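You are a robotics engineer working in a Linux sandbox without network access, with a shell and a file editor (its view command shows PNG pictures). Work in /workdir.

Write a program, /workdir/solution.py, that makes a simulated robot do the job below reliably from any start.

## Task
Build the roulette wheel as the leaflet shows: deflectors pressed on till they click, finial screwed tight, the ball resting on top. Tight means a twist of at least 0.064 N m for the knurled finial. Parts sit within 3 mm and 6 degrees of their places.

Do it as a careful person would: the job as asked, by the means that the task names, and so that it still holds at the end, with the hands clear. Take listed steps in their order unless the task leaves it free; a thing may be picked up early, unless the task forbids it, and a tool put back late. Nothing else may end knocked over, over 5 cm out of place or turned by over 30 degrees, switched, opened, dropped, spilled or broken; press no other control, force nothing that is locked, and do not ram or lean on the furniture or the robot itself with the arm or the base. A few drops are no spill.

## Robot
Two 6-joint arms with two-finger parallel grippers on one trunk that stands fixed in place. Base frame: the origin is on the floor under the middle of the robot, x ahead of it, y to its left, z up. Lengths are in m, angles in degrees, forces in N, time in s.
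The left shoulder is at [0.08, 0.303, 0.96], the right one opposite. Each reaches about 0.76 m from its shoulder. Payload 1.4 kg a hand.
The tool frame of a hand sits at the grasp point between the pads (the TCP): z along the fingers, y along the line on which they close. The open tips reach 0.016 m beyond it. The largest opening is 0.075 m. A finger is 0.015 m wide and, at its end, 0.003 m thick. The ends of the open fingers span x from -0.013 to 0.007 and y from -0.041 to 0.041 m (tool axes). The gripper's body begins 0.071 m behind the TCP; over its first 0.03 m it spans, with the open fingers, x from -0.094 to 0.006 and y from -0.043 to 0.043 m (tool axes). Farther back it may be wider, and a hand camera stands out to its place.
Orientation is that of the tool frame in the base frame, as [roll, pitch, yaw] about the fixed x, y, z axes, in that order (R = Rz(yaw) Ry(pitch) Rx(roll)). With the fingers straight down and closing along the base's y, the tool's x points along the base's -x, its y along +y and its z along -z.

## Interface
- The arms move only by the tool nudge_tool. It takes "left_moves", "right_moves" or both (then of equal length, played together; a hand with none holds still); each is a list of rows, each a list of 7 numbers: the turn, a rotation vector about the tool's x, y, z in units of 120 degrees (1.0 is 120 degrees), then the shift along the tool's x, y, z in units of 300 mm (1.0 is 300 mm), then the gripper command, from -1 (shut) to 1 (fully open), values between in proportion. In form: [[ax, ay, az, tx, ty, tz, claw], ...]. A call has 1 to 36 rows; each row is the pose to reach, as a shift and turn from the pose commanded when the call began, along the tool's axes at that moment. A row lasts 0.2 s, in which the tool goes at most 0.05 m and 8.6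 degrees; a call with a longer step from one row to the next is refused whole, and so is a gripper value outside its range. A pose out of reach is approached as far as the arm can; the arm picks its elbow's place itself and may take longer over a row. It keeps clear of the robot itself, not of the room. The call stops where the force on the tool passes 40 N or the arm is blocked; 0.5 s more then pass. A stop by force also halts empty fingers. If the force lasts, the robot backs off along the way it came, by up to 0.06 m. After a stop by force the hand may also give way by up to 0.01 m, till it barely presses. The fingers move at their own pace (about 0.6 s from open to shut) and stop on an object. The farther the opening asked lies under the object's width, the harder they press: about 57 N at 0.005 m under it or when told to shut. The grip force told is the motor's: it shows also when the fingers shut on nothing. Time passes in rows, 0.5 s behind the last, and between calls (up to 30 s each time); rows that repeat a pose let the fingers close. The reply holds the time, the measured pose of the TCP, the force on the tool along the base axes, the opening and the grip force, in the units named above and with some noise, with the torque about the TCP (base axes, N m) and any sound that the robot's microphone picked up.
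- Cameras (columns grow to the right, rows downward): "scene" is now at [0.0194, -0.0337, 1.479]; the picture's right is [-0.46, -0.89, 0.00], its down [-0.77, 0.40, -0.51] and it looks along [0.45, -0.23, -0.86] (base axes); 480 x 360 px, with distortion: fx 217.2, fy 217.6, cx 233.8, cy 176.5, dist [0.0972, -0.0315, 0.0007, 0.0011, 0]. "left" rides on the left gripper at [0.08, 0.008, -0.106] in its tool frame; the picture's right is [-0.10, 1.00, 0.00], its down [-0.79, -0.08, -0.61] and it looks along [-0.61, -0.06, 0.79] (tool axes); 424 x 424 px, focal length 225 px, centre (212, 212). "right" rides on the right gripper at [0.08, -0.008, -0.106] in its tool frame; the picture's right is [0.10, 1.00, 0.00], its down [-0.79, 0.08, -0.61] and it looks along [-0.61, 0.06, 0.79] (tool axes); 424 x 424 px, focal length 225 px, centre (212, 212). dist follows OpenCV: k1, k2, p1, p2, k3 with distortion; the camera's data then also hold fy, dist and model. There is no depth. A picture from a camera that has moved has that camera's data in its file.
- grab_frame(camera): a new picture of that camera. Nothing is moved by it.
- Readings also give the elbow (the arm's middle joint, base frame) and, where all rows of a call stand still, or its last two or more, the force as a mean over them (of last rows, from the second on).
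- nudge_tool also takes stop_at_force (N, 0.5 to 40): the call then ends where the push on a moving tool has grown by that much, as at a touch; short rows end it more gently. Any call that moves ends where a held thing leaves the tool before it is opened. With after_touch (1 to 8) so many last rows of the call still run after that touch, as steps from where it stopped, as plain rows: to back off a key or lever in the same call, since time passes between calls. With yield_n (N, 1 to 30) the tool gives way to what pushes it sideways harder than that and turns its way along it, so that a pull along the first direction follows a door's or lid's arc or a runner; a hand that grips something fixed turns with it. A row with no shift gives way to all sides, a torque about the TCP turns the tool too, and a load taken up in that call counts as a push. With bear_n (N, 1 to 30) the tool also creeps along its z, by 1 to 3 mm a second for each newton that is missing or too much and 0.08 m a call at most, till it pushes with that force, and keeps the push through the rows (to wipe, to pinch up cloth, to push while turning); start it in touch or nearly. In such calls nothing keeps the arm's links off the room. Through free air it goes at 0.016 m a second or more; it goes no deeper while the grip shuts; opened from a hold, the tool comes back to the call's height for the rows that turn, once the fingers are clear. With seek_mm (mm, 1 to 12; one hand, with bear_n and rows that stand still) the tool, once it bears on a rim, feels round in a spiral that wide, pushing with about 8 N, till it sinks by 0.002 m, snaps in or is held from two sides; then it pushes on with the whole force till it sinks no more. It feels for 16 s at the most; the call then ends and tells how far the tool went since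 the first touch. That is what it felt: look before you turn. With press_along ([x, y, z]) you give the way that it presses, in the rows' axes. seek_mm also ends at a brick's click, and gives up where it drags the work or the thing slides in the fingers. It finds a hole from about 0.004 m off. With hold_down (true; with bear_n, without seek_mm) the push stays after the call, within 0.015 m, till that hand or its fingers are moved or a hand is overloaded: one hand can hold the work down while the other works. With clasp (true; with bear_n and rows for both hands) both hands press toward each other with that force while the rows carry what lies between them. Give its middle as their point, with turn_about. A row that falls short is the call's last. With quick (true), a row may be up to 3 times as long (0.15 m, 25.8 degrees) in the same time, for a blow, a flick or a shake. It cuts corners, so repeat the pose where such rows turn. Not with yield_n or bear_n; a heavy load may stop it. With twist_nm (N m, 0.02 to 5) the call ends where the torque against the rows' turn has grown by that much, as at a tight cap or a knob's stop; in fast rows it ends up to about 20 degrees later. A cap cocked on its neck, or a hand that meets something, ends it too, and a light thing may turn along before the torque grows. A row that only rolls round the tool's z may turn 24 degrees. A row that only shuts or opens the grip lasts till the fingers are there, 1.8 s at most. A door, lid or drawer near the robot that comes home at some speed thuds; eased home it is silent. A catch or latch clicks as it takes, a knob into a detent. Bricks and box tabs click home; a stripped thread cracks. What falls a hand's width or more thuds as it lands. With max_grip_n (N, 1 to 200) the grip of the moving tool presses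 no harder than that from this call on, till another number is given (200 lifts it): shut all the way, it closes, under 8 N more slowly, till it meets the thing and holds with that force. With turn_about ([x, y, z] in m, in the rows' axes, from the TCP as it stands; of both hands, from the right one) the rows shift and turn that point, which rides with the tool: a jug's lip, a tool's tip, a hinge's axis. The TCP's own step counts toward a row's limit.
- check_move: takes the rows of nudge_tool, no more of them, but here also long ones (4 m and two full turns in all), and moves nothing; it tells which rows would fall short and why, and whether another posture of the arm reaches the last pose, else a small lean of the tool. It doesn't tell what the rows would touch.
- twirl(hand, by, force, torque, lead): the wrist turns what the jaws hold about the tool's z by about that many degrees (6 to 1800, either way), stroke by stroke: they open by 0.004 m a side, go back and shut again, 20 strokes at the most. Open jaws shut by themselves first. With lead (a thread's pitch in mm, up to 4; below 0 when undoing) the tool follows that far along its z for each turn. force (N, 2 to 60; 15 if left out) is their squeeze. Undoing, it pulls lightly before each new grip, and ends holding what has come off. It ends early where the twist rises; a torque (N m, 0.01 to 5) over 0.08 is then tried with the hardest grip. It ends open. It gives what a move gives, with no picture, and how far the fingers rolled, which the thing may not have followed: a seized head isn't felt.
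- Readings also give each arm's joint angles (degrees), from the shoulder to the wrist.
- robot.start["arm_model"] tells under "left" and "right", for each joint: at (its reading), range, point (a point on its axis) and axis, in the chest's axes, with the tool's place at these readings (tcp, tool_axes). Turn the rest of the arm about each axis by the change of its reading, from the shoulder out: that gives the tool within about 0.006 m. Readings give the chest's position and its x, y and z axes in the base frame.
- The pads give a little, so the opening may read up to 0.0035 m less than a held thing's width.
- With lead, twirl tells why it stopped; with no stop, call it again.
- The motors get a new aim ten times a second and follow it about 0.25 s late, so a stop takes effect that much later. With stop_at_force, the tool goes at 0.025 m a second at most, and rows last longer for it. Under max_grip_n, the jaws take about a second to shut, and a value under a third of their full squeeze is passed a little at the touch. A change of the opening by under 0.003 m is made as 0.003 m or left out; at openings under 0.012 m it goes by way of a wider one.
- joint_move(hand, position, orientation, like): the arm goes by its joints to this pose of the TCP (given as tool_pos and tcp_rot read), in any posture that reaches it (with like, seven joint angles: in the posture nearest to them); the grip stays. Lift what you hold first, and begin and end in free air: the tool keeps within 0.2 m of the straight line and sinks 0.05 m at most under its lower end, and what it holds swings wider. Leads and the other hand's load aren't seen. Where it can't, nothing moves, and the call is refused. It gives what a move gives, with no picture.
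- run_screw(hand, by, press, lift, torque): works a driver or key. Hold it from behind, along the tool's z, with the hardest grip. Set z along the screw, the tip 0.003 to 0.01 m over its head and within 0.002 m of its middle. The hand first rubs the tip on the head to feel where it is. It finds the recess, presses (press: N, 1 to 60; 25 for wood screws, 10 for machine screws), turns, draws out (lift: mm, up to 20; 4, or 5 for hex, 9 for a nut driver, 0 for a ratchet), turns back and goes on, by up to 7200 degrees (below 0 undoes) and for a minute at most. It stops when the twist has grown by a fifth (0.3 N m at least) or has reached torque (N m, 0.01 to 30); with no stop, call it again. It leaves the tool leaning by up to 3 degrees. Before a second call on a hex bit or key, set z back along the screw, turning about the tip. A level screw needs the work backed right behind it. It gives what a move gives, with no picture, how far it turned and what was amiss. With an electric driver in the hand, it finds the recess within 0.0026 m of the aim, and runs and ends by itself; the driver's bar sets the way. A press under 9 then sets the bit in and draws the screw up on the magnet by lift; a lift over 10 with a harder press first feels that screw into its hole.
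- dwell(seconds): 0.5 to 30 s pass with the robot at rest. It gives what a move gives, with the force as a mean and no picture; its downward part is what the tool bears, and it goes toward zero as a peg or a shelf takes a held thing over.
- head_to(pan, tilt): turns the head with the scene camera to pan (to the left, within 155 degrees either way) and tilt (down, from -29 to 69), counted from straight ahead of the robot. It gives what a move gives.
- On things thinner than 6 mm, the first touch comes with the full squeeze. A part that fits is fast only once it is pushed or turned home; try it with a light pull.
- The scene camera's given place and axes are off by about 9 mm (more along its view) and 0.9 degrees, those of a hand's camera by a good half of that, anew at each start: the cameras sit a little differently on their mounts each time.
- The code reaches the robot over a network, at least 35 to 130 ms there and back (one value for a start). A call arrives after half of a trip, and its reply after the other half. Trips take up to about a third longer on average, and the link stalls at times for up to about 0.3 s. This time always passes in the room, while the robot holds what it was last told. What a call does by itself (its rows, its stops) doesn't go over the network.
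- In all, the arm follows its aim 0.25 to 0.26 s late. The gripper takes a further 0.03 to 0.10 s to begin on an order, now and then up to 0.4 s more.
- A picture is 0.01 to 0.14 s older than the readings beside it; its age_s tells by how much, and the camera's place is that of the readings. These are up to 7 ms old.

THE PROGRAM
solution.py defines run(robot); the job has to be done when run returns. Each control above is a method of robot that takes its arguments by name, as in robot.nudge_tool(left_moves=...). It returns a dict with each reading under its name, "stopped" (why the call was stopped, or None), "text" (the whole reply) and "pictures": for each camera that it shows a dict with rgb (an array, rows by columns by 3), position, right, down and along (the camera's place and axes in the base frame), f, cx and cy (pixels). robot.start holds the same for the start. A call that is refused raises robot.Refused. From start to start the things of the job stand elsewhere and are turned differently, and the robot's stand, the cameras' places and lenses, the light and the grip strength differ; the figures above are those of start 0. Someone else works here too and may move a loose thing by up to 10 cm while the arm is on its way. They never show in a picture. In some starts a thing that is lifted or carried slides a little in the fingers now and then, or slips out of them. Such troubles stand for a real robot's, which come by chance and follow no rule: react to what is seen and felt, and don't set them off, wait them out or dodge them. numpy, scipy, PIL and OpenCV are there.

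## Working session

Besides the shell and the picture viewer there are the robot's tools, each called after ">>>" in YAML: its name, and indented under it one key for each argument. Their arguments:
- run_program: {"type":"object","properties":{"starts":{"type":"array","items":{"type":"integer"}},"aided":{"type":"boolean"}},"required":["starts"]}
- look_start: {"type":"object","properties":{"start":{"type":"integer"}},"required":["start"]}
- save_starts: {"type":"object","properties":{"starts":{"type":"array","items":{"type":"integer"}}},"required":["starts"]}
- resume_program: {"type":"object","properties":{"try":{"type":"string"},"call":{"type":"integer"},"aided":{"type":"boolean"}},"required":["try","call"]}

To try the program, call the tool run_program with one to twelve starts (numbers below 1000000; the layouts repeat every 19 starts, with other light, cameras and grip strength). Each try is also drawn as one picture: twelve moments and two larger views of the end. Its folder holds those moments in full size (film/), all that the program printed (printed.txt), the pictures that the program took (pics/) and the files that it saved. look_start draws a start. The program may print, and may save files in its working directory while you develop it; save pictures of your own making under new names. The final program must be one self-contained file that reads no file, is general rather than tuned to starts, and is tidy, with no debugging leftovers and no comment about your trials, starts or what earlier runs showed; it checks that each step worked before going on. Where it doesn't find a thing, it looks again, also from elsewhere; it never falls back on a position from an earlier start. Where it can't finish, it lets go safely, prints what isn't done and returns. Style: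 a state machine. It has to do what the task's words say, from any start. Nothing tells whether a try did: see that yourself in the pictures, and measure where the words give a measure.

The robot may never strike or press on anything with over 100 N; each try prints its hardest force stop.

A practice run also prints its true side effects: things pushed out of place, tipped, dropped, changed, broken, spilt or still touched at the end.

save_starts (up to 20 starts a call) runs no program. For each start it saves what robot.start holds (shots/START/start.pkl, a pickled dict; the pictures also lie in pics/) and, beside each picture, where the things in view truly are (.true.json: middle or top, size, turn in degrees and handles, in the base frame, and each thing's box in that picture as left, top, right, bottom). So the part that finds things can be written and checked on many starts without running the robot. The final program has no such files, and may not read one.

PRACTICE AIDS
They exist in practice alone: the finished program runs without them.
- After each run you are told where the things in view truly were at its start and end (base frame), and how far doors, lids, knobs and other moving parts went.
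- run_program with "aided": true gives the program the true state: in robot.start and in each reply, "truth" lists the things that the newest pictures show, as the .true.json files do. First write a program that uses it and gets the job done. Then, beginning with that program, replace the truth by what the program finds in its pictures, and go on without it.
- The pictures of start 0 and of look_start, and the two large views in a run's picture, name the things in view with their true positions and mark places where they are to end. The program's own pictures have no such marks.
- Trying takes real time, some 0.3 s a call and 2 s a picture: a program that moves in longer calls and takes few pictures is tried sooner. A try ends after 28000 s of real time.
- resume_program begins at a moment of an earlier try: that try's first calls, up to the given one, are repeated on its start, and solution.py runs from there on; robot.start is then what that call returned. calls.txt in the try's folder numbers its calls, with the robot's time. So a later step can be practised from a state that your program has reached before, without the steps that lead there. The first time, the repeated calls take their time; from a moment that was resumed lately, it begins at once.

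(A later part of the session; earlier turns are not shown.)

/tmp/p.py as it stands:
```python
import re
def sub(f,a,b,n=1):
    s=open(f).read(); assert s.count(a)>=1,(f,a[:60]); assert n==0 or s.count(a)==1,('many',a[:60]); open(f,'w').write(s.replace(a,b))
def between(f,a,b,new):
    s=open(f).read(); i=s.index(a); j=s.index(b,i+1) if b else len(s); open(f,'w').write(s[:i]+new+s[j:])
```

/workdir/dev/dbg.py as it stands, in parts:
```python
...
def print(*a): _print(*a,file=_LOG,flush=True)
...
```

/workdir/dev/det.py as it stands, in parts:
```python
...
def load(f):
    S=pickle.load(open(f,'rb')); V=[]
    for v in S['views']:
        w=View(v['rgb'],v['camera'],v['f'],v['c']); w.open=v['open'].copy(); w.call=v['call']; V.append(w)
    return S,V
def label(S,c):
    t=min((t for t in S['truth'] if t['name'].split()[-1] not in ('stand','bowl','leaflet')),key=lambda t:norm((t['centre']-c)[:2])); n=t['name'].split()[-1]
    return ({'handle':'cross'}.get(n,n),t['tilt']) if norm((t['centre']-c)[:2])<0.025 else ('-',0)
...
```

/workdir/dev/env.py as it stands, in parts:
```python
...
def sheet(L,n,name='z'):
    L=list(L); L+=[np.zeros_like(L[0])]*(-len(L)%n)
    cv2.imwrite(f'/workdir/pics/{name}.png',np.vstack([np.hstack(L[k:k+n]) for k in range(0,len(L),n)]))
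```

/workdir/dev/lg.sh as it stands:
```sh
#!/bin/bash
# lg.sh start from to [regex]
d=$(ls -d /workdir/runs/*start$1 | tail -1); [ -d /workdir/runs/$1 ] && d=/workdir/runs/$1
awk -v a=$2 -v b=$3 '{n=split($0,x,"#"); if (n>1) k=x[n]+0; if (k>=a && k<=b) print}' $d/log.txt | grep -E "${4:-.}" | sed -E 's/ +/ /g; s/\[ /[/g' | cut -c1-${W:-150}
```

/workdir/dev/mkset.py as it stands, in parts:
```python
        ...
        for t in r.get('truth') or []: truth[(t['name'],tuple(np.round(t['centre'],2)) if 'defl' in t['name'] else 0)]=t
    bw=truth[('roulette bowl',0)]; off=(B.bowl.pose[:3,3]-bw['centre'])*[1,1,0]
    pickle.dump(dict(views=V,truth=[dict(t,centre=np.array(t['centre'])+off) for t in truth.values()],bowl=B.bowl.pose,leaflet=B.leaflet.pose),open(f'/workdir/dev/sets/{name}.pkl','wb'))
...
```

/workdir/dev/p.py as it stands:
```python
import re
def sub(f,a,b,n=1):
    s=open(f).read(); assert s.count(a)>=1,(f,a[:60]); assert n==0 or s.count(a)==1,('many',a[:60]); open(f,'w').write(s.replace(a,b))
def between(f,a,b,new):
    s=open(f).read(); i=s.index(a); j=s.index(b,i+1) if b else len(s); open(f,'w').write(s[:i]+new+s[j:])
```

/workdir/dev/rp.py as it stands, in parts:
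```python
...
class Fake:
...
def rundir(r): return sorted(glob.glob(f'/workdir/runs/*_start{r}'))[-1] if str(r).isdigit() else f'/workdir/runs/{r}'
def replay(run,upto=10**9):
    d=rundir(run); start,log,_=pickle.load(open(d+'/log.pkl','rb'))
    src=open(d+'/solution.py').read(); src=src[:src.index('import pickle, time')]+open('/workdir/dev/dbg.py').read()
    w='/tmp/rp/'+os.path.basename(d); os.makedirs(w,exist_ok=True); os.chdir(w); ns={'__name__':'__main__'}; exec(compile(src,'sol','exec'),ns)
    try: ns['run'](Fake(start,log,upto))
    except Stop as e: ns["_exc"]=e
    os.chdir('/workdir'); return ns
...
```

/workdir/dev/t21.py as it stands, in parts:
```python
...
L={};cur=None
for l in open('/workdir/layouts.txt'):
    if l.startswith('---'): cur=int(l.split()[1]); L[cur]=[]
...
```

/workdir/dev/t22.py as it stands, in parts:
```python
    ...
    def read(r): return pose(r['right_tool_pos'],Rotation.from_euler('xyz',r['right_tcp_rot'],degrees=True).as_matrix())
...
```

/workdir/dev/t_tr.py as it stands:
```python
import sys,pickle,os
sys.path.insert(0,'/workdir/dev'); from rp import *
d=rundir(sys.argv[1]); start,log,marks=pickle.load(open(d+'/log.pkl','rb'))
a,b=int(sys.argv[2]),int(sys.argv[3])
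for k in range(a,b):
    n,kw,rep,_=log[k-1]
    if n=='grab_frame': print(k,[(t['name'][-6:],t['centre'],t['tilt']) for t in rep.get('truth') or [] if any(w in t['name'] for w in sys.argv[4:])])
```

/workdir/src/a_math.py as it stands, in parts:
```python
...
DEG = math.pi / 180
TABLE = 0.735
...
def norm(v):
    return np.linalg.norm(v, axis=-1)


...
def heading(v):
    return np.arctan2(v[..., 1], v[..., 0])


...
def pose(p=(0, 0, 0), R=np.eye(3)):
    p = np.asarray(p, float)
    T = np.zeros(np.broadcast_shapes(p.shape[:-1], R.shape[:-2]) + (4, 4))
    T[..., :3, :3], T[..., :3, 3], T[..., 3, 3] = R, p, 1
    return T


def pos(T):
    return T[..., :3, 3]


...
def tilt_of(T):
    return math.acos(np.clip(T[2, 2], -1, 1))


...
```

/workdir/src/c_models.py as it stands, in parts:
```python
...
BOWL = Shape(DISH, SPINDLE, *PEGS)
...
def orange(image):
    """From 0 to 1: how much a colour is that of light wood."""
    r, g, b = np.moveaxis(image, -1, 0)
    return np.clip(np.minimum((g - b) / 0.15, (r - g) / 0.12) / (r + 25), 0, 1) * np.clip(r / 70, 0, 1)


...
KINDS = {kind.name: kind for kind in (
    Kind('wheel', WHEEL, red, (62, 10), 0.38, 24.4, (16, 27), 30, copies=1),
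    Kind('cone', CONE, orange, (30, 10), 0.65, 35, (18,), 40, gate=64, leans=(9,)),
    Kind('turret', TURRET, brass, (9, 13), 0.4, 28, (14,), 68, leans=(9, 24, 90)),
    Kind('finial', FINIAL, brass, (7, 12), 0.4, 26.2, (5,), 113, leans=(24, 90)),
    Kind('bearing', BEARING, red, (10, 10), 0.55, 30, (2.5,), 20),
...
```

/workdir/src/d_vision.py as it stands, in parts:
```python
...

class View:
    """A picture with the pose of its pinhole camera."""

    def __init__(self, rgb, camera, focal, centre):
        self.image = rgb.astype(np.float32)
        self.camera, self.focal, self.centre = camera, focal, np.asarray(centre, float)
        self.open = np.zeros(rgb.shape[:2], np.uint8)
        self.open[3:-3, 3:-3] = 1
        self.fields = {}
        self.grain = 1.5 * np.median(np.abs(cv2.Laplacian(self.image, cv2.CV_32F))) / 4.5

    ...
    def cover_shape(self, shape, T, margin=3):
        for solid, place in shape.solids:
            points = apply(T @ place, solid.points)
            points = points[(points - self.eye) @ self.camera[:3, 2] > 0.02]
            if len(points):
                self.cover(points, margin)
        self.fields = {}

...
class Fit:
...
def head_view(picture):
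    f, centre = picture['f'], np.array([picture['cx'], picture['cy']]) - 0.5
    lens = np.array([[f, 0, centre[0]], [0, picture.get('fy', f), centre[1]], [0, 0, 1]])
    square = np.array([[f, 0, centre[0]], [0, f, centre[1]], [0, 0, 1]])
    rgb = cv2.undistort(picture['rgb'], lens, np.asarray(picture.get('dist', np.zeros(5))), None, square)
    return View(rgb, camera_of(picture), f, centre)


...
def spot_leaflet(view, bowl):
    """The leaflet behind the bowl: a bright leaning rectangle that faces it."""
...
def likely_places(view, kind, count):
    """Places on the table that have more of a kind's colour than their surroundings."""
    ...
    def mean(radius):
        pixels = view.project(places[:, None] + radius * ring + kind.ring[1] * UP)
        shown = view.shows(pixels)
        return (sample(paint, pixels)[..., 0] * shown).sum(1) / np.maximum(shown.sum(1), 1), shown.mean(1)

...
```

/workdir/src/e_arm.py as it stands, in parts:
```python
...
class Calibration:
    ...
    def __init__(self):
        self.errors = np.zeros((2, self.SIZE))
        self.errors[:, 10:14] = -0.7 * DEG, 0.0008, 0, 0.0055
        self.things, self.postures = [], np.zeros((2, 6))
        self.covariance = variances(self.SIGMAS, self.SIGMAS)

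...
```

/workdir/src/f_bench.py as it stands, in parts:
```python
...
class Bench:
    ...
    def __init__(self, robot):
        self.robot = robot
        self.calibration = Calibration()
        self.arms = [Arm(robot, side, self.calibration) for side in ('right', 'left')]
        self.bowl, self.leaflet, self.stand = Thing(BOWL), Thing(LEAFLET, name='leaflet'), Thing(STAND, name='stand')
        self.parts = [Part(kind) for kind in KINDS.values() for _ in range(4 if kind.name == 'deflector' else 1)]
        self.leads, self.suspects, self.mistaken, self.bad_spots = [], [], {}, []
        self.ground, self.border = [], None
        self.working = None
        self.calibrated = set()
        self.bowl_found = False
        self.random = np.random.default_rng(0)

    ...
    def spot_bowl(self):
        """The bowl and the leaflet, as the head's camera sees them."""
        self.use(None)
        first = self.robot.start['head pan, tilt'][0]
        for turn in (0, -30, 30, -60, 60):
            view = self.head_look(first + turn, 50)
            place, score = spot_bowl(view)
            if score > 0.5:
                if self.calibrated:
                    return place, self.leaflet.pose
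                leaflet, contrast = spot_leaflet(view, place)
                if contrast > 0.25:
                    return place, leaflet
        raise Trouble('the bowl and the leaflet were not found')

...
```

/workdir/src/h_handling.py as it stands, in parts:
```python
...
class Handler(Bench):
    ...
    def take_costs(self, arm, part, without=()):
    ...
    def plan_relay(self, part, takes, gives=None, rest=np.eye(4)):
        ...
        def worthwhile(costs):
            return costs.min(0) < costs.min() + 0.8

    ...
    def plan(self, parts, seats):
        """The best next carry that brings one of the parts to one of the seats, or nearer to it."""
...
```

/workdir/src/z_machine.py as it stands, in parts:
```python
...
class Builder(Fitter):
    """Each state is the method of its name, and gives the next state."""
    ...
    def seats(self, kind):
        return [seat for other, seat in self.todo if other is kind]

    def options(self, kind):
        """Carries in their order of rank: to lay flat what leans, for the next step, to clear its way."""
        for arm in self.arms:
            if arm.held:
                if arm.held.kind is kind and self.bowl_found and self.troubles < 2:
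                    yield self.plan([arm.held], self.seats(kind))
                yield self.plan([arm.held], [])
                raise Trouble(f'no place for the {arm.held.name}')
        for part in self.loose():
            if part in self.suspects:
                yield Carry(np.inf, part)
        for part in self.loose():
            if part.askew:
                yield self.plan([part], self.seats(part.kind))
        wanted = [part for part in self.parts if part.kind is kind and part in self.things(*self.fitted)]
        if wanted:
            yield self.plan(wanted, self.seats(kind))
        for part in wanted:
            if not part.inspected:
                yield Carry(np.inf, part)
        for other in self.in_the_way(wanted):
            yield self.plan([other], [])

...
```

```bash
cd /workdir && cat dev/env.py; cat > dev/t_sb.py <<'EOF'
exec(open('/workdir/dev/env.py').read())
d=sorted(glob.glob(f'/workdir/runs/*_start{sys.argv[1]}'))[-1]
start,log,marks=pickle.load(open(d+'/log.pkl','rb')); L=[]
for k,(n,kw,rep,_) in enumerate(log[:14]):
    if n=='grab_frame' and kw['camera']=='scene':
        p=rep['pictures']['scene']; v=head_view(p); place,score=spot_bowl(v); T,c=spot_leaflet(v,place)
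        print(k+1,place,score,pos(T),heading(T[:,0])/DEG,c); L.append(np.hstack([p['rgb'][...,::-1],np.uint8(255*np.dstack([orange(v.image)]*3))]))
cv2.imwrite('/workdir/pics/z.png',np.vstack(L[:2]))
EOF
python3 dev/t_sb.py 52
```

```text
import glob,pickle,json,sys,time
for _f in sorted(glob.glob('/workdir/src/[a-y]_*.py')): exec(compile(open(_f).read(),_f,'exec'))
np.set_printoptions(linewidth=200,suppress=True,precision=2)
def canvas(view,s=1): return cv2.resize(np.uint8(view.image[...,::-1]),None,fx=s,fy=s,interpolation=cv2.INTER_CUBIC)
def draw(im,view,shape,T,s=1,col=(0,255,0),others=(),r=0,every=2.5):
    e=view.outline(shape,T,others,every)
    for u in view.trace(e,T)[0]: cv2.circle(im,tuple(np.int32(np.round((u+0.5)*s-0.5))),r,col,-1)
def sheet(L,n,name='z'):
    L=list(L); L+=[np.zeros_like(L[0])]*(-len(L)%n)
    cv2.imwrite(f'/workdir/pics/{name}.png',np.vstack([np.hstack(L[k:k+n]) for k in range(0,len(L),n)]))
6 [ 0.41 -0.32  0.72] 0.40259314 [ 0.72 -0.33  0.72] -91.48594629174048 0.7295025
8 [ 0.42 -0.31  0.73] 0.42636448 [ 0.73 -0.33  0.73] -92.18565659737796 0.7431845
10 [ 0.41 -0.3   0.74] 0.40899813 [ 0.71 -0.33  0.74] -89.03355550014858 0.49149492
12 [ 0.43 -0.31  0.73] 0.42767596 [ 0.75 -0.33  0.73] -91.28000987979762 0.42779395
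14 [ 0.37 -0.13  0.73] 0.23685622 [ 0.71 -0.35  0.73] -90.93737920740398 0.23370722
```

View /workdir/pics/z.png

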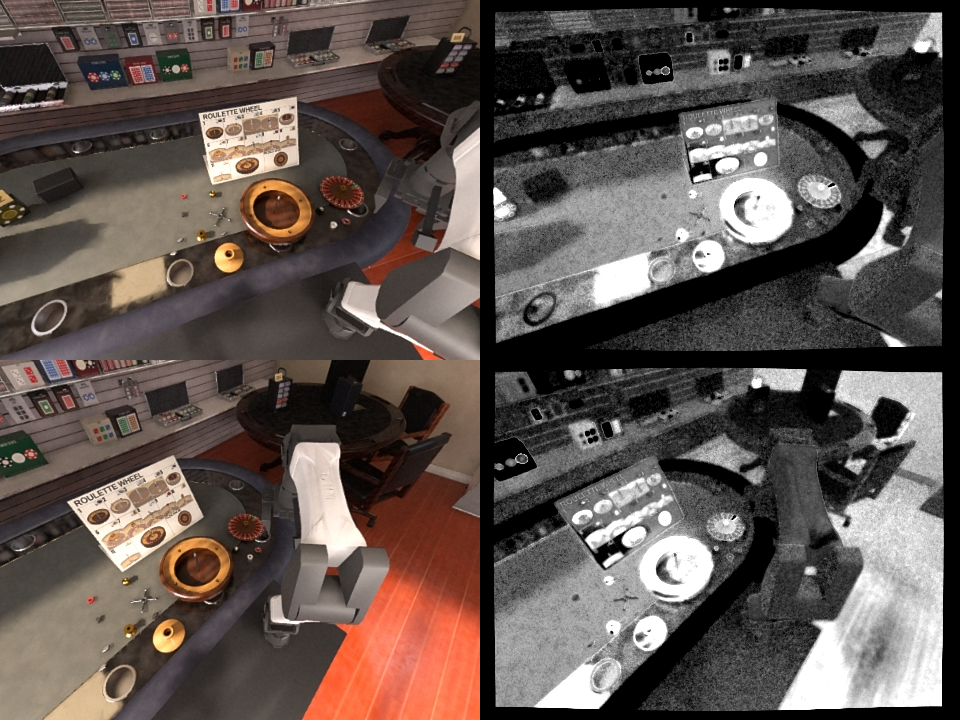

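```bash
cd /workdir && cat > dev/mk_heads.py <<'EOF'
exec(open('/workdir/dev/env.py').read())
import os
out={}
for d in sorted(glob.glob('/workdir/runs/0*')):
    if not os.path.exists(d+'/log.pkl'): continue
    try: x=pickle.load(open(d+'/log.pkl','rb')); start,log=x[0],x[1]
    except Exception: continue
    n=int(d.split('start')[-1].split('_')[0]) if 'start' in d else -1
    H=[rep['pictures']['scene'] for nm,kw,rep,*_ in log[:16] if nm=='grab_frame' and kw['camera']=='scene']
    hands=[(kw['camera'],rep['pictures'][kw['camera']],rep) for nm,kw,rep,*_ in log[:60] if nm=='grab_frame' and kw['camera']!='scene']
    if H and n>=0 and 'pictures' in start: out[n]=dict(head=H[0],start=start['pictures'],hands=[(c,p) for c,p,_ in hands[:4]])
pickle.dump(out,open('/tmp/heads.pkl','wb')); print(sorted(out))
EOF
python3 dev/mk_heads.py; ls shots | tr '\n' ' '
```

```text
0 1 10 11 12 13 14 15 16 17 18 2 3 4 5 6 7 8 9 Traceback (most recent call last):
  File "/workdir/dev/mk_heads.py", line 9, in <module>
    H=[rep['pictures']['scene'] for nm,kw,rep,*_ in log[:16] if nm=='grab_frame' and kw['camera']=='scene']
                                                                ^^^^^^^^^^^^^^^^
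ValueError: The truth value of an array with more than one element is ambiguous. Use a.any() or a.all()
```

```bash
cd /workdir && sed -i "s/    if not os.path.exists(d+'\/log.pkl'): continue/    if not os.path.exists(d+'\/log.pkl') or int(os.path.basename(d)[:3])<25: continue/" dev/mk_heads.py && python3 dev/mk_heads.py
```

```text
[0, 1, 2, 3, 4, 5, 6, 7, 8, 9, 10, 11, 12, 13, 14, 15, 16, 17, 18, 38, 39, 41, 42, 44, 45, 46, 47, 48, 50, 51, 52, 53, 54, 55, 56, 63, 64, 66, 67]
```

>>> save_starts:
  starts: [1000,1001,1002,1003,1004,1005,1006,1007,1008,1009,1010,1011,1012,1013,1014,1015,1016,1017,1018,1019]

```text
shots/1000: start.pkl, pics/000_scene.true.json, pics/000_right.true.json, pics/000_left.true.json
shots/1001: start.pkl, pics/000_scene.true.json, pics/000_right.true.json, pics/000_left.true.json
shots/1002: start.pkl, pics/000_scene.true.json, pics/000_right.true.json, pics/000_left.true.json
shots/1003: start.pkl, pics/000_scene.true.json, pics/000_right.true.json, pics/000_left.true.json
shots/1004: start.pkl, pics/000_scene.true.json, pics/000_right.true.json, pics/000_left.true.json
shots/1005: start.pkl, pics/000_scene.true.json, pics/000_right.true.json, pics/000_left.true.json
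shots/1006: start.pkl, pics/000_scene.true.json, pics/000_right.true.json, pics/000_left.true.json
shots/1007: start.pkl, pics/000_scene.true.json, pics/000_right.true.json, pics/000_left.true.json
shots/1008: start.pkl, pics/000_scene.true.json, pics/000_right.true.json, pics/000_left.true.json
shots/1009: start.pkl, pics/000_scene.true.json, pics/000_right.true.json, pics/000_left.true.json
shots/1010: start.pkl, pics/000_scene.true.json, pics/000_right.true.json, pics/000_left.true.json
shots/1011: start.pkl, pics/000_scene.true.json, pics/000_right.true.json, pics/000_left.true.json
shots/1012: start.pkl, pics/000_scene.true.json, pics/000_right.true.json, pics/000_left.true.json
shots/1013: start.pkl, pics/000_scene.true.json, pics/000_right.true.json, pics/000_left.true.json
shots/1014: start.pkl, pics/000_scene.true.json, pics/000_right.true.json, pics/000_left.true.json
shots/1015: start.pkl, pics/000_scene.true.json, pics/000_right.true.json, pics/000_left.true.json
shots/1016: start.pkl, pics/000_scene.true.json, pics/000_right.true.json, pics/000_left.true.json
shots/1017: start.pkl, pics/000_scene.true.json, pics/000_right.true.json, pics/000_left.true.json
shots/1018: start.pkl, pics/000_scene.true.json, pics/000_right.true.json, pics/000_left.true.json
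shots/1019: start.pkl, pics/000_scene.true.json, pics/000_right.true.json, pics/000_left.true.json
```

>>> save_starts:
  starts: [1020,1021,1022,1023,1024,1025,1026,1027,1028,1029,1030,1031,1032,1033,1034,1035,1036,1037,1038,1039]

```text
shots/1020: start.pkl, pics/000_scene.true.json, pics/000_right.true.json, pics/000_left.true.json
shots/1021: start.pkl, pics/000_scene.true.json, pics/000_right.true.json, pics/000_left.true.json
shots/1022: start.pkl, pics/000_scene.true.json, pics/000_right.true.json, pics/000_left.true.json
shots/1023: start.pkl, pics/000_scene.true.json, pics/000_right.true.json, pics/000_left.true.json
shots/1024: start.pkl, pics/000_scene.true.json, pics/000_right.true.json, pics/000_left.true.json
shots/1025: start.pkl, pics/000_scene.true.json, pics/000_right.true.json, pics/000_left.true.json
shots/1026: start.pkl, pics/000_scene.true.json, pics/000_right.true.json, pics/000_left.true.json
shots/1027: start.pkl, pics/000_scene.true.json, pics/000_right.true.json, pics/000_left.true.json
shots/1028: start.pkl, pics/000_scene.true.json, pics/000_right.true.json, pics/000_left.true.json
shots/1029: start.pkl, pics/000_scene.true.json, pics/000_right.true.json, pics/000_left.true.json
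shots/1030: start.pkl, pics/000_scene.true.json, pics/000_right.true.json, pics/000_left.true.json
shots/1031: start.pkl, pics/000_scene.true.json, pics/000_right.true.json, pics/000_left.true.json
shots/1032: start.pkl, pics/000_scene.true.json, pics/000_right.true.json, pics/000_left.true.json
shots/1033: start.pkl, pics/000_scene.true.json, pics/000_right.true.json, pics/000_left.true.json
shots/1034: start.pkl, pics/000_scene.true.json, pics/000_right.true.json, pics/000_left.true.json
shots/1035: start.pkl, pics/000_scene.true.json, pics/000_right.true.json, pics/000_left.true.json
shots/1036: start.pkl, pics/000_scene.true.json, pics/000_right.true.json, pics/000_left.true.json
shots/1037: start.pkl, pics/000_scene.true.json, pics/000_right.true.json, pics/000_left.true.json
shots/1038: start.pkl, pics/000_scene.true.json, pics/000_right.true.json, pics/000_left.true.json
shots/1039: start.pkl, pics/000_scene.true.json, pics/000_right.true.json, pics/000_left.true.json
```

```bash
cd /workdir && cat > dev/t_cast.py <<'EOF'
exec(open('/workdir/dev/env.py').read())
H=pickle.load(open('/tmp/heads.pkl','rb'))
S={n:h['start'] for n,h in H.items()}
for n in range(1000,1040): S[n]=pickle.load(open(f'/workdir/shots/{n}/start.pkl','rb'))['pictures']
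def finger(p,side):
    im=p['rgb'].astype(float); return im
# mean picture of the hand cameras to find the finger pixels
for side in ('right','left'):
    A=np.array([np.log(S[n][side]['rgb'].astype(float)+8).mean(-1) for n in S]); 
    cv2.imwrite(f'/tmp/{side}.png',np.uint8(np.clip(np.hstack([(A.mean(0)-2)*70,A.std(0)*400]),0,255)))
cv2.imwrite('/workdir/pics/z.png',np.vstack([cv2.imread('/tmp/right.png'),]))
pickle.dump(S,open('/tmp/starts.pkl','wb'))
L=[cv2.resize(S[n]['right']['rgb'][...,::-1],(106,106),interpolation=cv2.INTER_AREA) for n in S]
L2=[cv2.resize(S[n]['scene']['rgb'][...,::-1],(106,80),interpolation=cv2.INTER_AREA) for n in S]
sheet([np.vstack([a,b]) for a,b in zip(L,L2)],16)
EOF
python3 dev/t_cast.py
```

```text
(no output)
```

View /workdir/pics/z.png

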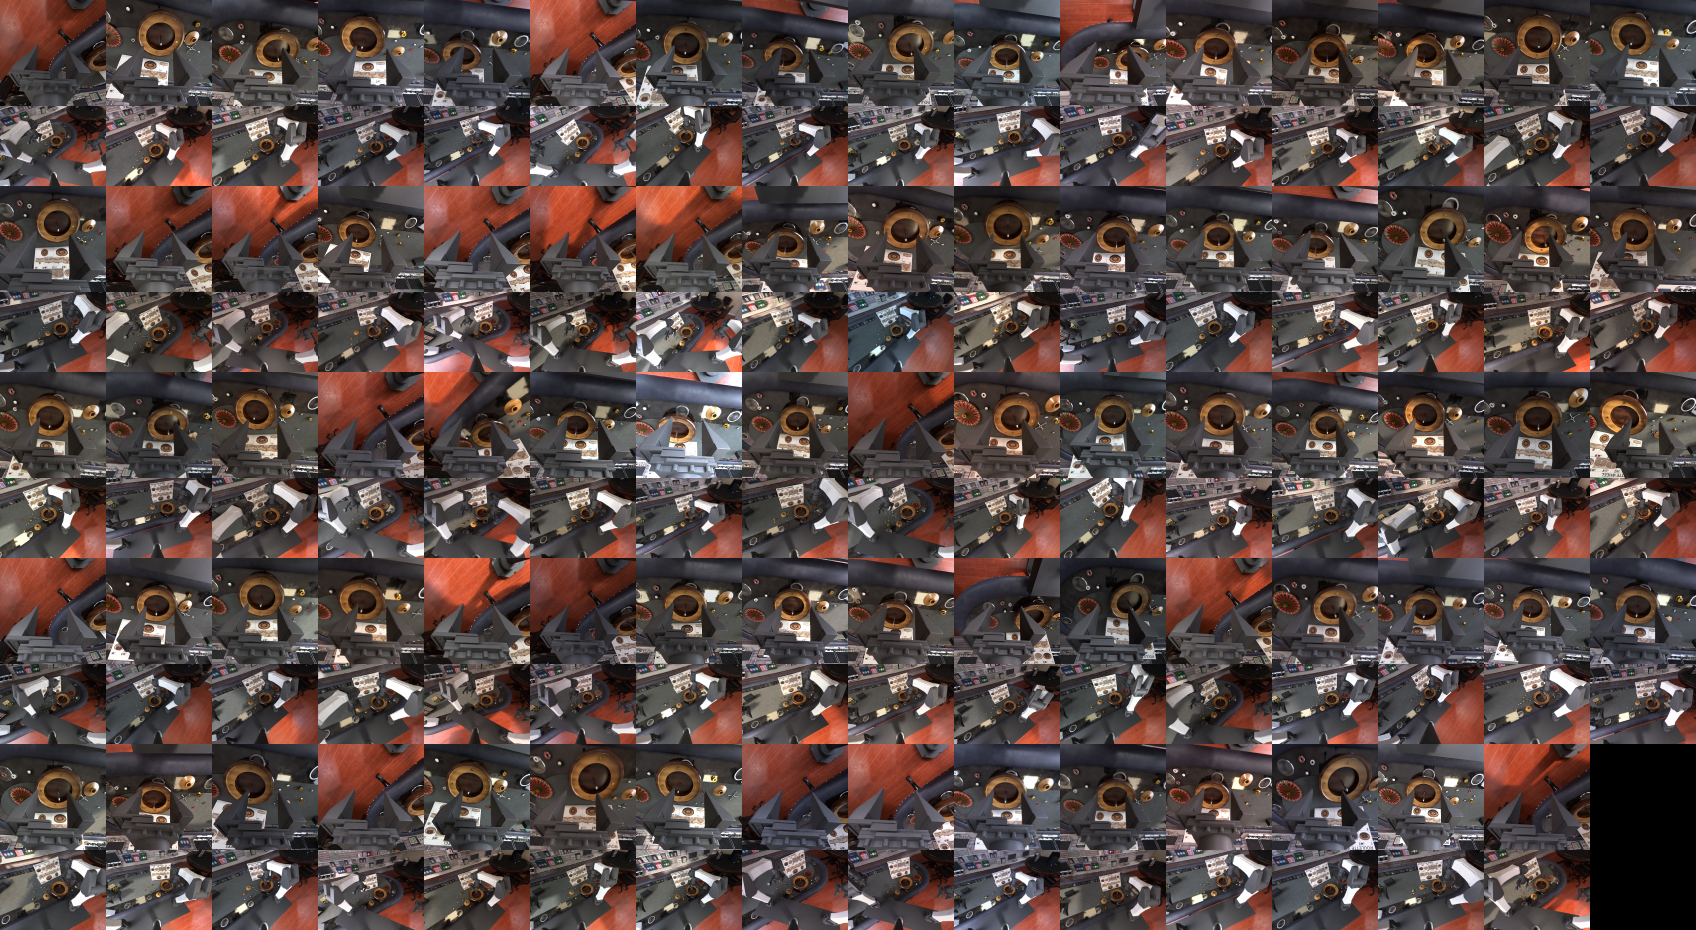

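```bash
cd /workdir && cat > dev/t_cast2.py <<'EOF'
exec(open('/workdir/dev/env.py').read())
H=pickle.load(open('/tmp/heads.pkl','rb')); S=pickle.load(open('/tmp/starts.pkl','rb'))
def cast(rgb):
    logs=np.log(rgb[::4,::4].reshape(-1,3)+10.); tints=logs-logs.mean(1,keepdims=True)
    return np.median(tints[norm(tints)<0.2],0)
for name,P in (('head',[h['head'] for h in H.values()]),('start scene',[s['scene'] for s in S.values()]),('hand',[p for h in H.values() for c,p in h['hands']]),('start right',[s['right'] for s in S.values()])):
    C=np.array([cast(p['rgb']) for p in P]); print(name,'mean',C.mean(0)*100,'sd',C.std(0)*100,'r-b range',np.percentile(C[:,0]-C[:,2],[0,5,50,95,100])*100)
F=np.array([cast(p['rgb'][340:,100:320]) for h in H.values() for c,p in h['hands']]); C=np.array([cast(p['rgb']) for h in H.values() for c,p in h['hands']])
print('palm',F.mean(0)*100,F.std(0)*100,'diff',(F-C).mean(0)*100,(F-C).std(0)*100)
for n,h in H.items():
    out=[]
    for bal in (0,1):
        p=dict(h['head']); 
        if bal: p['rgb']=np.float32(p['rgb']*np.exp(-cast(p['rgb'])))
        out.append(spot_bowl(head_view(p))[1])
    print(n,np.round(out,2),end='; ')
EOF
OMP_NUM_THREADS=1 python3 dev/t_cast2.py; ls dev/sets; cat dev/det.py | head -40
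```

```text
head mean [ 2.4  -1.54 -1.26] sd [3.29 1.06 3.45] r-b range [-20.98  -4.92   4.8   14.04  15.14]
start scene mean [ 1.85 -1.55 -0.81] sd [3.   1.02 3.12] r-b range [-21.25  -5.47   3.18  12.09  14.59]
hand mean [ 2.16 -1.22 -1.38] sd [2.99 0.94 3.  ] r-b range [-11.01  -6.22   3.69  13.09  15.55]
start right mean [ 1.35 -2.03  0.1 ] sd [3.29 1.1  3.48] r-b range [-14.56 -10.71   0.97  12.29  18.25]
palm [ 1.01 -1.6   0.56] [3.66 0.94 3.68] diff [-1.14 -0.38  1.94] [1.4  0.27 1.5 ]
2 [0.76 0.77]; 3 [0.72 0.76]; 16 [0.68 0.72]; 4 [0.89 0.85]; 10 [0.86 0.8 ]; 13 [0.8  0.76]; 15 [0.81 0.83]; 17 [0.82 0.8 ]; 8 [0.81 0.8 ]; 9 [0.79 0.75]; 0 [0.82 0.77]; 1 [0.76 0.79]; 12 [0.72 0.79]; 14 [0.72 0.77]; 18 [0.77 0.8 ]; 5 [0.82 0.83]; 11 [0.88 0.86]; 6 [0.71 0.79]; 7 [0.74 0.79]; 39 [0.73 0.77]; 44 [0.76 0.74]; 45 [0.59 0.69]; 51 [0.76 0.76]; 38 [0.83 0.85]; 41 [0.95 0.88]; 42 [0.7  0.83]; 46 [0.88 0.84]; 47 [0.9  0.86]; 48 [0.7  0.72]; 50 [0.69 0.74]; 52 [0.4 0.6]; 53 [0.74 0.82]; 54 [0.69 0.75]; 55 [0.81 0.81]; 56 [0.76 0.81]; 63 [0.75 0.74]; 64 [0.79 0.83]; 66 [0.73 0.79]; 67 [0.77 0.73]; 034_start15.pkl
035_start0.pkl
035_start1.pkl
035_start12.pkl
035_start14.pkl
035_start18.pkl
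035_start5.pkl
036_start0.pkl
036_start11.pkl
036_start14.pkl
036_start15.pkl
036_start5.pkl
036_start8.pkl
"""det.py 'glob' kinds: best true / false sightings in the survey sets"""
exec(open('/workdir/dev/env.py').read())
import os
def load(f):
    S=pickle.load(open(f,'rb')); V=[]
    for v in S['views']:
        w=View(v['rgb'],v['camera'],v['f'],v['c']); w.open=v['open'].copy(); w.call=v['call']; V.append(w)
    return S,V
def label(S,c):
    t=min((t for t in S['truth'] if t['name'].split()[-1] not in ('stand','bowl','leaflet')),key=lambda t:norm((t['centre']-c)[:2])); n=t['name'].split()[-1]
    return ({'handle':'cross'}.get(n,n),t['tilt']) if norm((t['centre']-c)[:2])<0.025 else ('-',0)
if __name__=='__main__':
  L=[]
  for f in sorted(glob.glob(f'/workdir/dev/sets/{sys.argv[1]}.pkl')):
    S,V=load(f); out=[]
    for kind in KINDS.values():
        if kind.name not in sys.argv[2].split(',')+['wheel','cone']: continue
        G=[(v,spot_part(v,kind,p)) for v in V for p in likely_places(v,kind,8 if kind.paint is jagged else 3)]
        G=[(v,g,apply(g.pose,kind.shape.centre[None])[0]) for v,g in G]; G.sort(key=lambda g:-g[1].score)
        G=[(v,g,c,*label(S,c)) for v,g,c in G]
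        good=[g for g in G if g[3]==kind.name]; bad=[g for g in G if g[3]!=kind.name]
        if kind.name in sys.argv[2]: out.append(f"{kind.name[:4]} "+' '.join(f"{g[1].score:.2f}o{overlap(g[0],kind,g[1].pose):.2f}"+(f"t{tilt_of(g[1].pose)/DEG:.0f}/{g[4]}" if g[4] or tilt_of(g[1].pose)>.06 else '') for g in good[:2])+' | '+' '.join(f"{g[3][:3]}{g[1].score:.2f}o{overlap(g[0],kind,g[1].pose):.2f}t{tilt_of(g[1].pose)/DEG:.0f}" for g in bad[:2]))
        if good and kind.name in('wheel','cone'):
            for v in V: v.cover_shape(kind.shape,good[0][1].pose,6)
    print(os.path.basename(f)[:-4].ljust(12),' || '.join(out),flush=True)
```

```bash
cd /workdir && cat > dev/det2.py <<'EOF'
"""per set and kind: number of views in which the true part is among the likely places, and best true/false scores"""
exec(open('/workdir/dev/det.py').read().split("if __name__")[0])
tint=np.exp(float(sys.argv[1])*np.array([0.5,0,-0.5])) if len(sys.argv)>1 else 1
def load(f):
    S=pickle.load(open(f,'rb')); V=[]
    for v in S['views']:
        w=View(np.clip(v['rgb']*tint,0,255),v['camera'],v['f'],v['c']); w.open=v['open'].copy(); V.append(w)
    return S,V
tot={k:[0,0] for k in KINDS}
for f in sorted(glob.glob('/workdir/dev/sets/*.pkl')):
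    S,V=load(f)
    for kind in KINDS.values():
        for v in V:
            for p in likely_places(v,kind,8 if kind.paint is jagged else 3): tot[kind.name][int(label(S,p)[0]!=kind.name)]+=1
print(sys.argv[1:],' '.join(f'{k[:4]} {a}/{b}' for k,(a,b) in tot.items()))
EOF
export OMP_NUM_THREADS=1; (python3 dev/det2.py 0 & python3 dev/det2.py 0.13; wait); python3 dev/det2.py -0.15
python3 - <<'EOF'
exec(open('dev/p.py').read())
D='src/d_vision.py'
sub(D,'''class View:
    """A picture with''','''def balanced(rgb):
    """A picture without its colour cast, which shows in what is nearly grey."""
    logs = np.log(rgb[::4, ::4].reshape(-1, 3) + 10.0)
    tints = logs - logs.mean(1, keepdims=True)
    greys = tints[(norm(tints) < 0.2) & (logs.mean(1) > 3)]
    return np.float32(rgb * np.exp(-np.median(greys, 0)) if len(greys) else rgb)


class View:
    """A picture with''')
sub(D,"self.image = rgb.astype(np.float32)","self.image = balanced(rgb)")
EOF
(python3 dev/det2.py 0 & python3 dev/det2.py 0.13; wait); python3 dev/det2.py -0.15
```

```text
['0.13'] whee 50/72 cone 35/163 turr 44/92 fini 55/100 bear 26/271 coll 40/266 ball 27/463 spac 32/373 cros 47/967 defl 144/1023
['0'] whee 50/76 cone 40/155 turr 56/96 fini 55/111 bear 25/265 coll 40/255 ball 27/465 spac 32/382 cros 47/970 defl 144/1023
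['-0.15'] whee 50/65 cone 41/138 turr 60/100 fini 57/120 bear 24/253 coll 40/248 ball 27/465 spac 31/381 cros 47/969 defl 145/1023
['0'] whee 50/68 cone 41/179 turr 57/98 fini 55/116 bear 25/261 coll 40/257 ball 27/466 spac 32/381 cros 47/967 defl 144/1024
['0.13'] whee 50/70 cone 41/181 turr 56/101 fini 55/116 bear 26/261 coll 40/258 ball 27/465 spac 32/378 cros 47/967 defl 144/1024
['-0.15'] whee 50/67 cone 41/166 turr 56/95 fini 56/116 bear 25/259 coll 40/254 ball 27/464 spac 31/378 cros 47/967 defl 144/1024
```

```bash
cd /workdir && cat > dev/t_cast3.py <<'EOF'
exec(open('/workdir/dev/env.py').read())
H=pickle.load(open('/tmp/heads.pkl','rb')); S=pickle.load(open('/tmp/starts.pkl','rb'))
true={}
for blk in open('/workdir/layouts.txt').read().split('--- ')[1:]:
    l=[x for x in blk.split('\n') if 'roulette bowl' in x]
    if l: true[int(blk.split()[0])]=np.array(eval(l[0][l[0].index('['):l[0].index(']')+1]))
for name,P in (('head',{n:h['head'] for n,h in H.items()}),('start',{n:s['scene'] for n,s in S.items()})):
    R=[]
    for n,p in P.items():
        v=head_view(p); place,score=spot_bowl(v); err=norm((place-true[n%19])[:2]); c=spot_leaflet(v,place)[1]
        v.cover_shape(BOWL,pose([*true[n%19][:2],TABLE]),6); f=spot_bowl(v)[1]; R.append((n,score,err*100,c,f))
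    R=np.array(R); print(name); print(R[np.argsort(R[:,1])[:5]]); print('worst err',R[np.argsort(-R[:,2])[:3]]); print('least leaflet',np.sort(R[:,3])[:4],'false',np.sort(R[:,4])[-4:])
EOF
OMP_NUM_THREADS=1 python3 dev/t_cast3.py
```

```text
head
[[52.    0.61  2.17  0.73  0.27]
 [45.    0.69  1.12  0.71  0.28]
 [48.    0.72  0.48  0.74  0.3 ]
 [16.    0.72  1.2   0.59  0.31]
 [67.    0.73  1.73  0.65  0.26]]
worst err [[54.    0.75  3.21  0.75  0.34]
 [42.    0.83  3.13  0.56  0.26]
 [41.    0.88  2.39  0.74  0.29]]
least leaflet [0.53 0.56 0.59 0.61] false [0.3  0.31 0.31 0.34]
start
[[  10.      0.41    2.52    0.54    0.3 ]
 [1008.      0.5     2.41    0.51    0.3 ]
 [1026.      0.52    1.03    0.75    0.32]
 [1017.      0.57    0.27    0.68    0.29]
 [  48.      0.6     0.22    0.68    0.34]]
worst err [[1030.      0.78    3.79    0.55    0.26]
 [  54.      0.74    3.19    0.51    0.36]
 [  42.      0.79    2.99    0.53    0.25]]
least leaflet [0.38 0.43 0.47 0.47] false [0.34 0.34 0.35 0.36]
```

```bash
cd /workdir && W=150 dev/lg.sh 53 120 250 'carry|STATE|down|gripped|fini|:|found' | grep -v "^try\|STATE CHOOSE" | head -70; python3 dev/t_tr.py 53 120 280 finial | cut -c1-100 | awk 'NR%3==0'
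```

```text
STATE VERIFY 12 247.90 cpu 61 #128
carry deflector 2.34 right 17.00 seat [0. 0.1 0.05] #129
STATE INSPECT 11 247.90 cpu 62 #129
see finial 0.84 144 1.43 [-1.21 0.44 1.69 -0.19 0.21 -1.09] #131
carry finial 3.56 right 105.00 table [0.46 -0.12 0.75] #131
STATE INSPECT 11 253.70 cpu 65 #131
see finial 0.69 132 0.32 [0.08 -0.35 0.75 -0.08 0.05 0.01] #133
carry finial 3.52 right 105.00 table [0.4 -0.15 0.75] #133
STATE PICK 11 258.10 cpu 69 #133
see finial 0.97 127 0.77 [0.18 -0.27 0.9 0.37 -0.58 0.37] #136
see finial 0.92 142 2.47 [-0.64 0.03 -0.06 0.67 -0.79 0.52] #138
see finial 1.07 149 1.48 [-0.17 -0.69 0.06 0.4 -0.54 0.14] #141
see finial 0.96 144 3.49 [0.19 0.87 0.11 0.24 -0.29 0.02] #144
gripped 25.20 56.00 [-0.16 -2.21 -0.02 0.65 0.05 -0.32] #145
STATE SET_DOWN 11 275.40 cpu 70 #146
down [-0.43 0.37 -0.06 -0.05 0.13 -0.09] [-0.8 0.6 2.2] #152
down [-0.39 0.39 -0.55 -0.05 0.13 -0.1 ] [-0.6 0.8 5.1] #153
STATE SEARCH 11 288.70 cpu 70 #156
carry finial 2.35 right 90.00 table [0.36 -0.03 0.75] #156
STATE INSPECT 11 288.70 cpu 72 #156
see finial 0.67 122 1.20 [3.28 0.07 -3.6 -1.14 -0.21 -0.63] #158
carry cross inf None None table None #158
STATE INSPECT 11 293.70 cpu 73 #158
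STATE SEARCH 11 303.60 cpu 74 #164
see finial 0.88 56 1.93 [0.16 0.16 2.81 1.5 0.31 -0.55] #166
see finial 0.39 78 13.69 [5. 2.25 -16.37 1.54 0.23 1.32] #170
carry finial 2.41 right 90.00 table [0.43 -0.18 0.75] #170
STATE PICK 11 310.80 cpu 78 #170
see finial 0.70 117 0.80 [-0.87 -0.39 -1.12 -0.16 0.11 -0.57] #173
see finial 0.65 142 1.07 [-0.22 -0.69 1.64 -0.46 -0.07 0.11] #175
see finial 0.76 161 2.14 [0.06 0.59 0.57 0.13 -0.05 0.5 ] #178
see finial 0.79 167 0.40 [0.15 -0.45 0.4 0.04 0.01 -0.04] #180
gripped 24.70 56.20 [0.67 0.35 0.78 -0.29 0.06 0.27] #181
STATE SET_DOWN 11 328.90 cpu 79 #182
down [-1.63 -0.68 -1.24 -0.12 -0.02 0.34] [-0.5 0.7 2.6] #186
down [-1.58 -0.64 -1.45 -0.11 -0.03 -0.09] [-1.3 -0.1 3.6] #187
STATE SEARCH 11 339.00 cpu 79 #190
see finial 0.80 96 2.35 [3.26 -0.12 -7.85 -0.75 -0.33 -0.35] #192
see finial 0.39 73 0.83 [-0.84 -0.08 0.19 0.08 0.05 1.53] #194
carry finial 2.41 right -90.00 table [0.39 -0.01 0.75] #194
STATE INSPECT 11 346.80 cpu 83 #194
see finial 0.75 108 1.08 [-0.65 0.38 -1.01 0.92 0.5 0.31] #196
carry finial 2.39 right 90.00 table [0.44 -0.24 0.75] #196
STATE PICK 11 353.00 cpu 86 #196
see finial 0.70 120 1.39 [-0.5 -0.61 1.34 -0.94 -0.32 -0.83] #199
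see finial 0.79 140 0.76 [0.23 -0.13 1.12 -0.22 -0.16 -0.56] #201
see finial 0.88 162 1.35 [-0. -0.58 1.34 -0.23 -0.14 -0.51] #204
see finial 0.90 165 1.35 [0.12 -0.02 0.76 -0.1 -0.07 0.04] #206
gripped 24.70 55.80 [-0.49 -0.93 -1.29 0.16 0.12 -0.32] #207
STATE SET_DOWN 11 369.50 cpu 87 #208
down [-1.86 0.83 -1.58 -0.3 0.24 -0.06] [-1.3 -0.8 1.3] #212
down [-1.75 0.85 -2.38 -0.3 0.24 -0.06] [-1.5 0.8 4.5] #213
STATE SEARCH 11 379.90 cpu 87 #216
see finial 0.69 95 3.44 [2.41 -0.18 -10. -0.84 -0.03 -1.43] #219
see finial 0.41 85 0.68 [0.9 0.85 -2.2 -0.27 -0.01 0.34] #221
carry finial 2.44 right 90.00 table [0.46 -0.09 0.75] #223
STATE INSPECT 11 389.80 cpu 93 #223
see finial 0.74 122 2.21 [-1.42 -0.18 2.19 -1.52 0.04 0.09] #225
carry finial 2.44 right 90.00 table [0.35 -0.04 0.75] #225
STATE PICK 11 396.20 cpu 95 #225
see finial 0.53 120 1.93 [-1.37 0.21 0.84 0.48 0.18 0.61] #228
see finial 0.53 139 5.33 [0.24 -1.64 0.22 0.36 0.04 -0.19] #230
see finial 0.74 166 5.95 [-0.03 -0.22 2.46 0.12 -0.03 1.07] #233
see finial 0.73 167 1.99 [0.45 -0.22 0.7 0.27 -0.03 0.52] #235
gripped 24.70 55.30 [-1. -1.06 -1.47 0.17 -0.13 -0.19] #236
STATE SET_DOWN 11 412.70 cpu 96 #237
down [-2. -0.12 -1.31 -0.1 0.28 -0.07] [-1.1 -1.4 1.8] #243
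down [-1.9 0.29 -1.53 0.05 0.32 0.02] [1.3 -0.7 4.9] #244
STATE SEARCH 11 428.50 cpu 96 #247
131 [('finial', [0.551, -0.179, 0.748], 90)]
138 [('finial', [0.551, -0.179, 0.748], 90)]
147 [('finial', [0.548, -0.178, 0.784], 93)]
162 [('finial', [0.419, -0.14, 0.748], 90)]
168 [('finial', [0.419, -0.14, 0.748], 90)]
175 [('finial', [0.419, -0.14, 0.748], 90)]
183 [('finial', [0.421, -0.14, 0.784], 90)]
196 [('finial', [0.445, -0.171, 0.748], 90)]
204 [('finial', [0.445, -0.171, 0.748], 90)]
219 [('finial', [0.46, -0.229, 0.748], 90)]
225 [('finial', [0.46, -0.229, 0.748], 90)]
233 [('finial', [0.46, -0.229, 0.748], 90)]
249 [('finial', [0.385, -0.052, 0.748], 90)]
255 [('finial', [0.385, -0.052, 0.748], 90)]
263 [('finial', [0.385, -0.052, 0.748], 90)]
279 [('finial', [0.416, -0.007, 0.748], 90)]
```

```bash
cd /workdir && cat > dev/up.py <<'EOF'
"""up.py: state of a run at a call, carried over into the CURRENT sources.  exec this; gives B and all names."""
import sys,pickle,os,time
sys.path.insert(0,'/workdir/dev'); import rp
exec(open('/workdir/dev/env.py').read()); exec(compile(open('/workdir/src/z_machine.py').read(),'z','exec'))
def state(run,upto):
    f=f'/tmp/state_{os.path.basename(rp.rundir(run))}_{upto}.pkl'
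    if not os.path.exists(f):
        ns=rp.replay(run,upto); b=ns['B']; c=b.calibration; T=[b.bowl,b.leaflet,b.stand]+b.parts; O=T+b.arms
        D=dict(errors=c.errors,cov=c.covariance,postures=c.postures,order=[T.index(t) for t in c.things],
               things=[(t.place,O.index(t.carrier) if t.carrier else None,{k:getattr(t,k) for k in('grasp','gripped','inspected','tried') if hasattr(t,k)}) for t in T],
               arms=[{k:v for k,v in vars(a).items() if k not in('robot','calibration','chain','held')} for a in b.arms],
               border=b.border,ground=b.ground,todo=[(k.name,s) for k,s in b.todo],cal=[b.arms.index(a) for a in b.calibrated],
               working=b.working and b.arms.index(b.working),fitted=[T.index(t) for t in b.fitted])
        pickle.dump(D,open(f,'wb'))
    D=pickle.load(open(f,'rb')); start,log,_=pickle.load(open(rp.rundir(run)+'/log.pkl','rb'))
    B=Builder(rp.Fake(start,log,10**9)); B.robot.k=upto; c=B.calibration; T=[B.bowl,B.leaflet,B.stand]+B.parts; O=T+B.arms
    c.errors,c.covariance,c.postures,c.things=D['errors'],D['cov'],D['postures'],[T[i] for i in D['order']]
    for t,(place,car,more) in zip(T,D['things']):
        t.place,t.carrier=place,None if car is None else O[car]; vars(t).update(more)
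        if t.carrier in B.arms: t.carrier.held=t
    for a,v in zip(B.arms,D['arms']): vars(a).update(v)
    B.border,B.ground,B.todo=D['border'],D['ground'],[(KINDS[k],s) for k,s in D['todo']]; B.calibrated={B.arms[i] for i in D['cal']}
    B.working=None if D['working'] is None else B.arms[D['working']]; B.fitted=[T[i] for i in D['fitted']]; B.bowl_found=True; B.log=log
    return B
def part(B,name,k=0): return [p for p in B.parts if p.name==name][k]
def show(c): print('carry',c.part and c.part.name,round(c.cost,2),c.arm and c.arm.side,c.arm and round(c.part.kind.pitch[c.grasp[1]]/DEG),'seat' if c.seat is not None else 'table',None if c.goal is None else (pos(c.goal),round(tilt_of(c.goal)/DEG)))
EOF
python3 - <<'EOF'
exec(open('dev/p.py').read())
sub('src/f_bench.py',"            if score > 0.5:\n                if self.calibrated","            if score > 0.42:\n                if self.calibrated")
sub('src/h_handling.py',"return costs.min(0) < costs.min() + 0.8","return costs.min(0) < costs.min() + (5 if tilt_of(part.pose) > 60 * DEG else 0.8)")
EOF
cat > /tmp/t.py <<'EOF'
exec(open('/workdir/dev/up.py').read())
for n in (131,158,196,225):
    B=state('53',n); p=part(B,'finial'); t=time.time()
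    for a in B.arms[:1]:
        c=B.take_costs(a,p).min(0); print({round(k/DEG):round(v,1) for k,v in zip(p.kind.pitch,c) if v<99})
    show(B.plan([p],B.seats(p.kind))); print(time.time()-t)
EOF
OMP_NUM_THREADS=1 python3 /tmp/t.py
```

```text
{105: np.float64(1.0)}
carry finial 3.69 right 105 table (array([0.43, 0.  , 0.75]), 90)
1.2662243843078613
{53: np.float64(1.6), 57: np.float64(1.3), 61: np.float64(1.1), -90: np.float64(0.2), -70: np.float64(0.8), 75: np.float64(0.7), 90: np.float64(0.2), 105: np.float64(0.4), 120: np.float64(0.8)}
carry finial 4.34 right 53 table (array([ 0.44, -0.1 ,  0.73]), 0)
7.855018377304077
{53: np.float64(3.4), 57: np.float64(3.3), 61: np.float64(3.1), -90: np.float64(2.1), -70: np.float64(2.5), -50: np.float64(3.0), 75: np.float64(2.7), 90: np.float64(2.2), 105: np.float64(2.5), 120: np.float64(3.2)}
carry finial 6.18 right 53 table (array([ 0.48, -0.13,  0.73]), 0)
12.9993257522583
{53: np.float64(3.8), 57: np.float64(3.3), 61: np.float64(3.2), -50: np.float64(3.3), 75: np.float64(2.7), 90: np.float64(2.2), 105: np.float64(2.9)}
carry finial 6.54 right 53 table (array([ 0.48, -0.13,  0.73]), 0)
10.00420880317688
```

```bash
cd /workdir && grep -B4 "does not show" runs/047_start5[45]/log.txt | grep -E "see (spacer|ball)|carry" | sed -E 's/ +/ /g; s/runs.047_start//; s/.log.txt//' | cut -c1-110
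```

```text
54-carry spacer 0.37 right 5.00 seat [0. 0. 0.01] #222
54-see spacer 1.10 12 0.08 [ 0.13 0.16 0.71 0.01 -0.12 -0. ] #225
54-carry ball 0.58 right 1.00 seat [0. 0. 0.13] #705
54-see ball 1.49 9 0.86 [ 0.58 0.6 -0.34 -0.18 0.3 0.07] #709
54-carry ball 2.28 right 1.00 seat [0. 0. 0.13] #712
54-see ball 1.25 10 0.23 [ 0.56 1.04 1.43 -0.08 0.09 0.03] #715
54-carry ball 2.80 right 1.00 seat [0. 0. 0.13] #718
54-see ball 1.42 13 0.33 [ 0.39 0.75 1.16 -0.11 0.17 0.04] #721
55-carry spacer 1.56 right 29.00 seat [0. 0. 0.01] #278
55-see spacer 0.00 0 0.00 [0. 0. 0. 0. 0. 0.] #282
55-carry spacer 3.56 right 29.00 seat [0. 0. 0.01] #287
55-see spacer 0.00 0 0.00 [0. 0. 0. 0. 0. 0.] #291
55-carry spacer 5.06 right 25.00 seat [0. 0. 0.01] #294
55-see spacer 0.58 36 3.03 [-0.5 -1. 3.55 -0.17 -0.38 -0.04] #298
55-carry spacer 6.62 right 25.00 seat [0. 0. 0.01] #301
55-see spacer 0.00 0 0.00 [0. 0. 0. 0. 0. 0.] #305
55-carry spacer 1.55 right 29.00 seat [0. 0. 0.01] #467
55-see spacer 0.00 0 0.00 [0. 0. 0. 0. 0. 0.] #471
55-carry spacer 3.82 right 25.00 seat [0. 0. 0.01] #474
55-see spacer 0.00 0 0.00 [0. 0. 0. 0. 0. 0.] #478
```

```bash
cd /workdir && python3 dev/ov.py 54 110 225:spacer 709:ball && cp pics/z.png /tmp/a.png && python3 dev/ov.py 55 110 282:spacer 298:spacer && python3 -c "
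import cv2,numpy as np
cv2.imwrite('pics/z.png',np.hstack([cv2.imread('/tmp/a.png'),cv2.imread('pics/z.png')]))"; W=120 dev/lg.sh 55 476 510 'carry|STATE|spacer|settled|gripped' | head -40
```

```text
see spacer 0.00 0 0.00 [0. 0. 0. 0. 0. 0.] #478
PICK: the spacer does not show under the hand
STATE RECOVER 9 916.70 cpu 136 #478
STATE CHOOSE 9 920.00 cpu 136 #479
carry spacer inf None None table None #479
STATE INSPECT 9 920.00 cpu 136 #479
nudged spacer #481
see spacer 1.31 52 9.91 [14.08 -1.01 1.77 -0.48 -1.03 0.01] #481
STATE CHOOSE 9 922.70 cpu 136 #481
carry spacer 4.97 right 25.00 seat [0. 0. 0.01] #481
STATE PICK 9 922.70 cpu 137 #481
see spacer 1.01 22 1.70 [-0.5 1.47 1.94 -0.04 -0.5 0.09] #485
settled [-0.26 -1.84 -1.2 0.24 0.12 -0.01] #486
see spacer 0.00 0 0.00 [0. 0. 0. 0. 0. 0.] #487
settled [1.02 0.18 0.65 0.05 0.23 0.02] #488
see spacer 0.00 0 0.00 [0. 0. 0. 0. 0. 0.] #489
settled [0.25 0.31 0.66 -0.01 0.12 0.01] #492
see spacer 0.00 0 0.00 [0. 0. 0. 0. 0. 0.] #493
gripped 19.50 58.10 [1.72 -0.1 0.31 -0.05 0.17 0.04] #494
STATE FIT 9 939.20 cpu 138 #495
```

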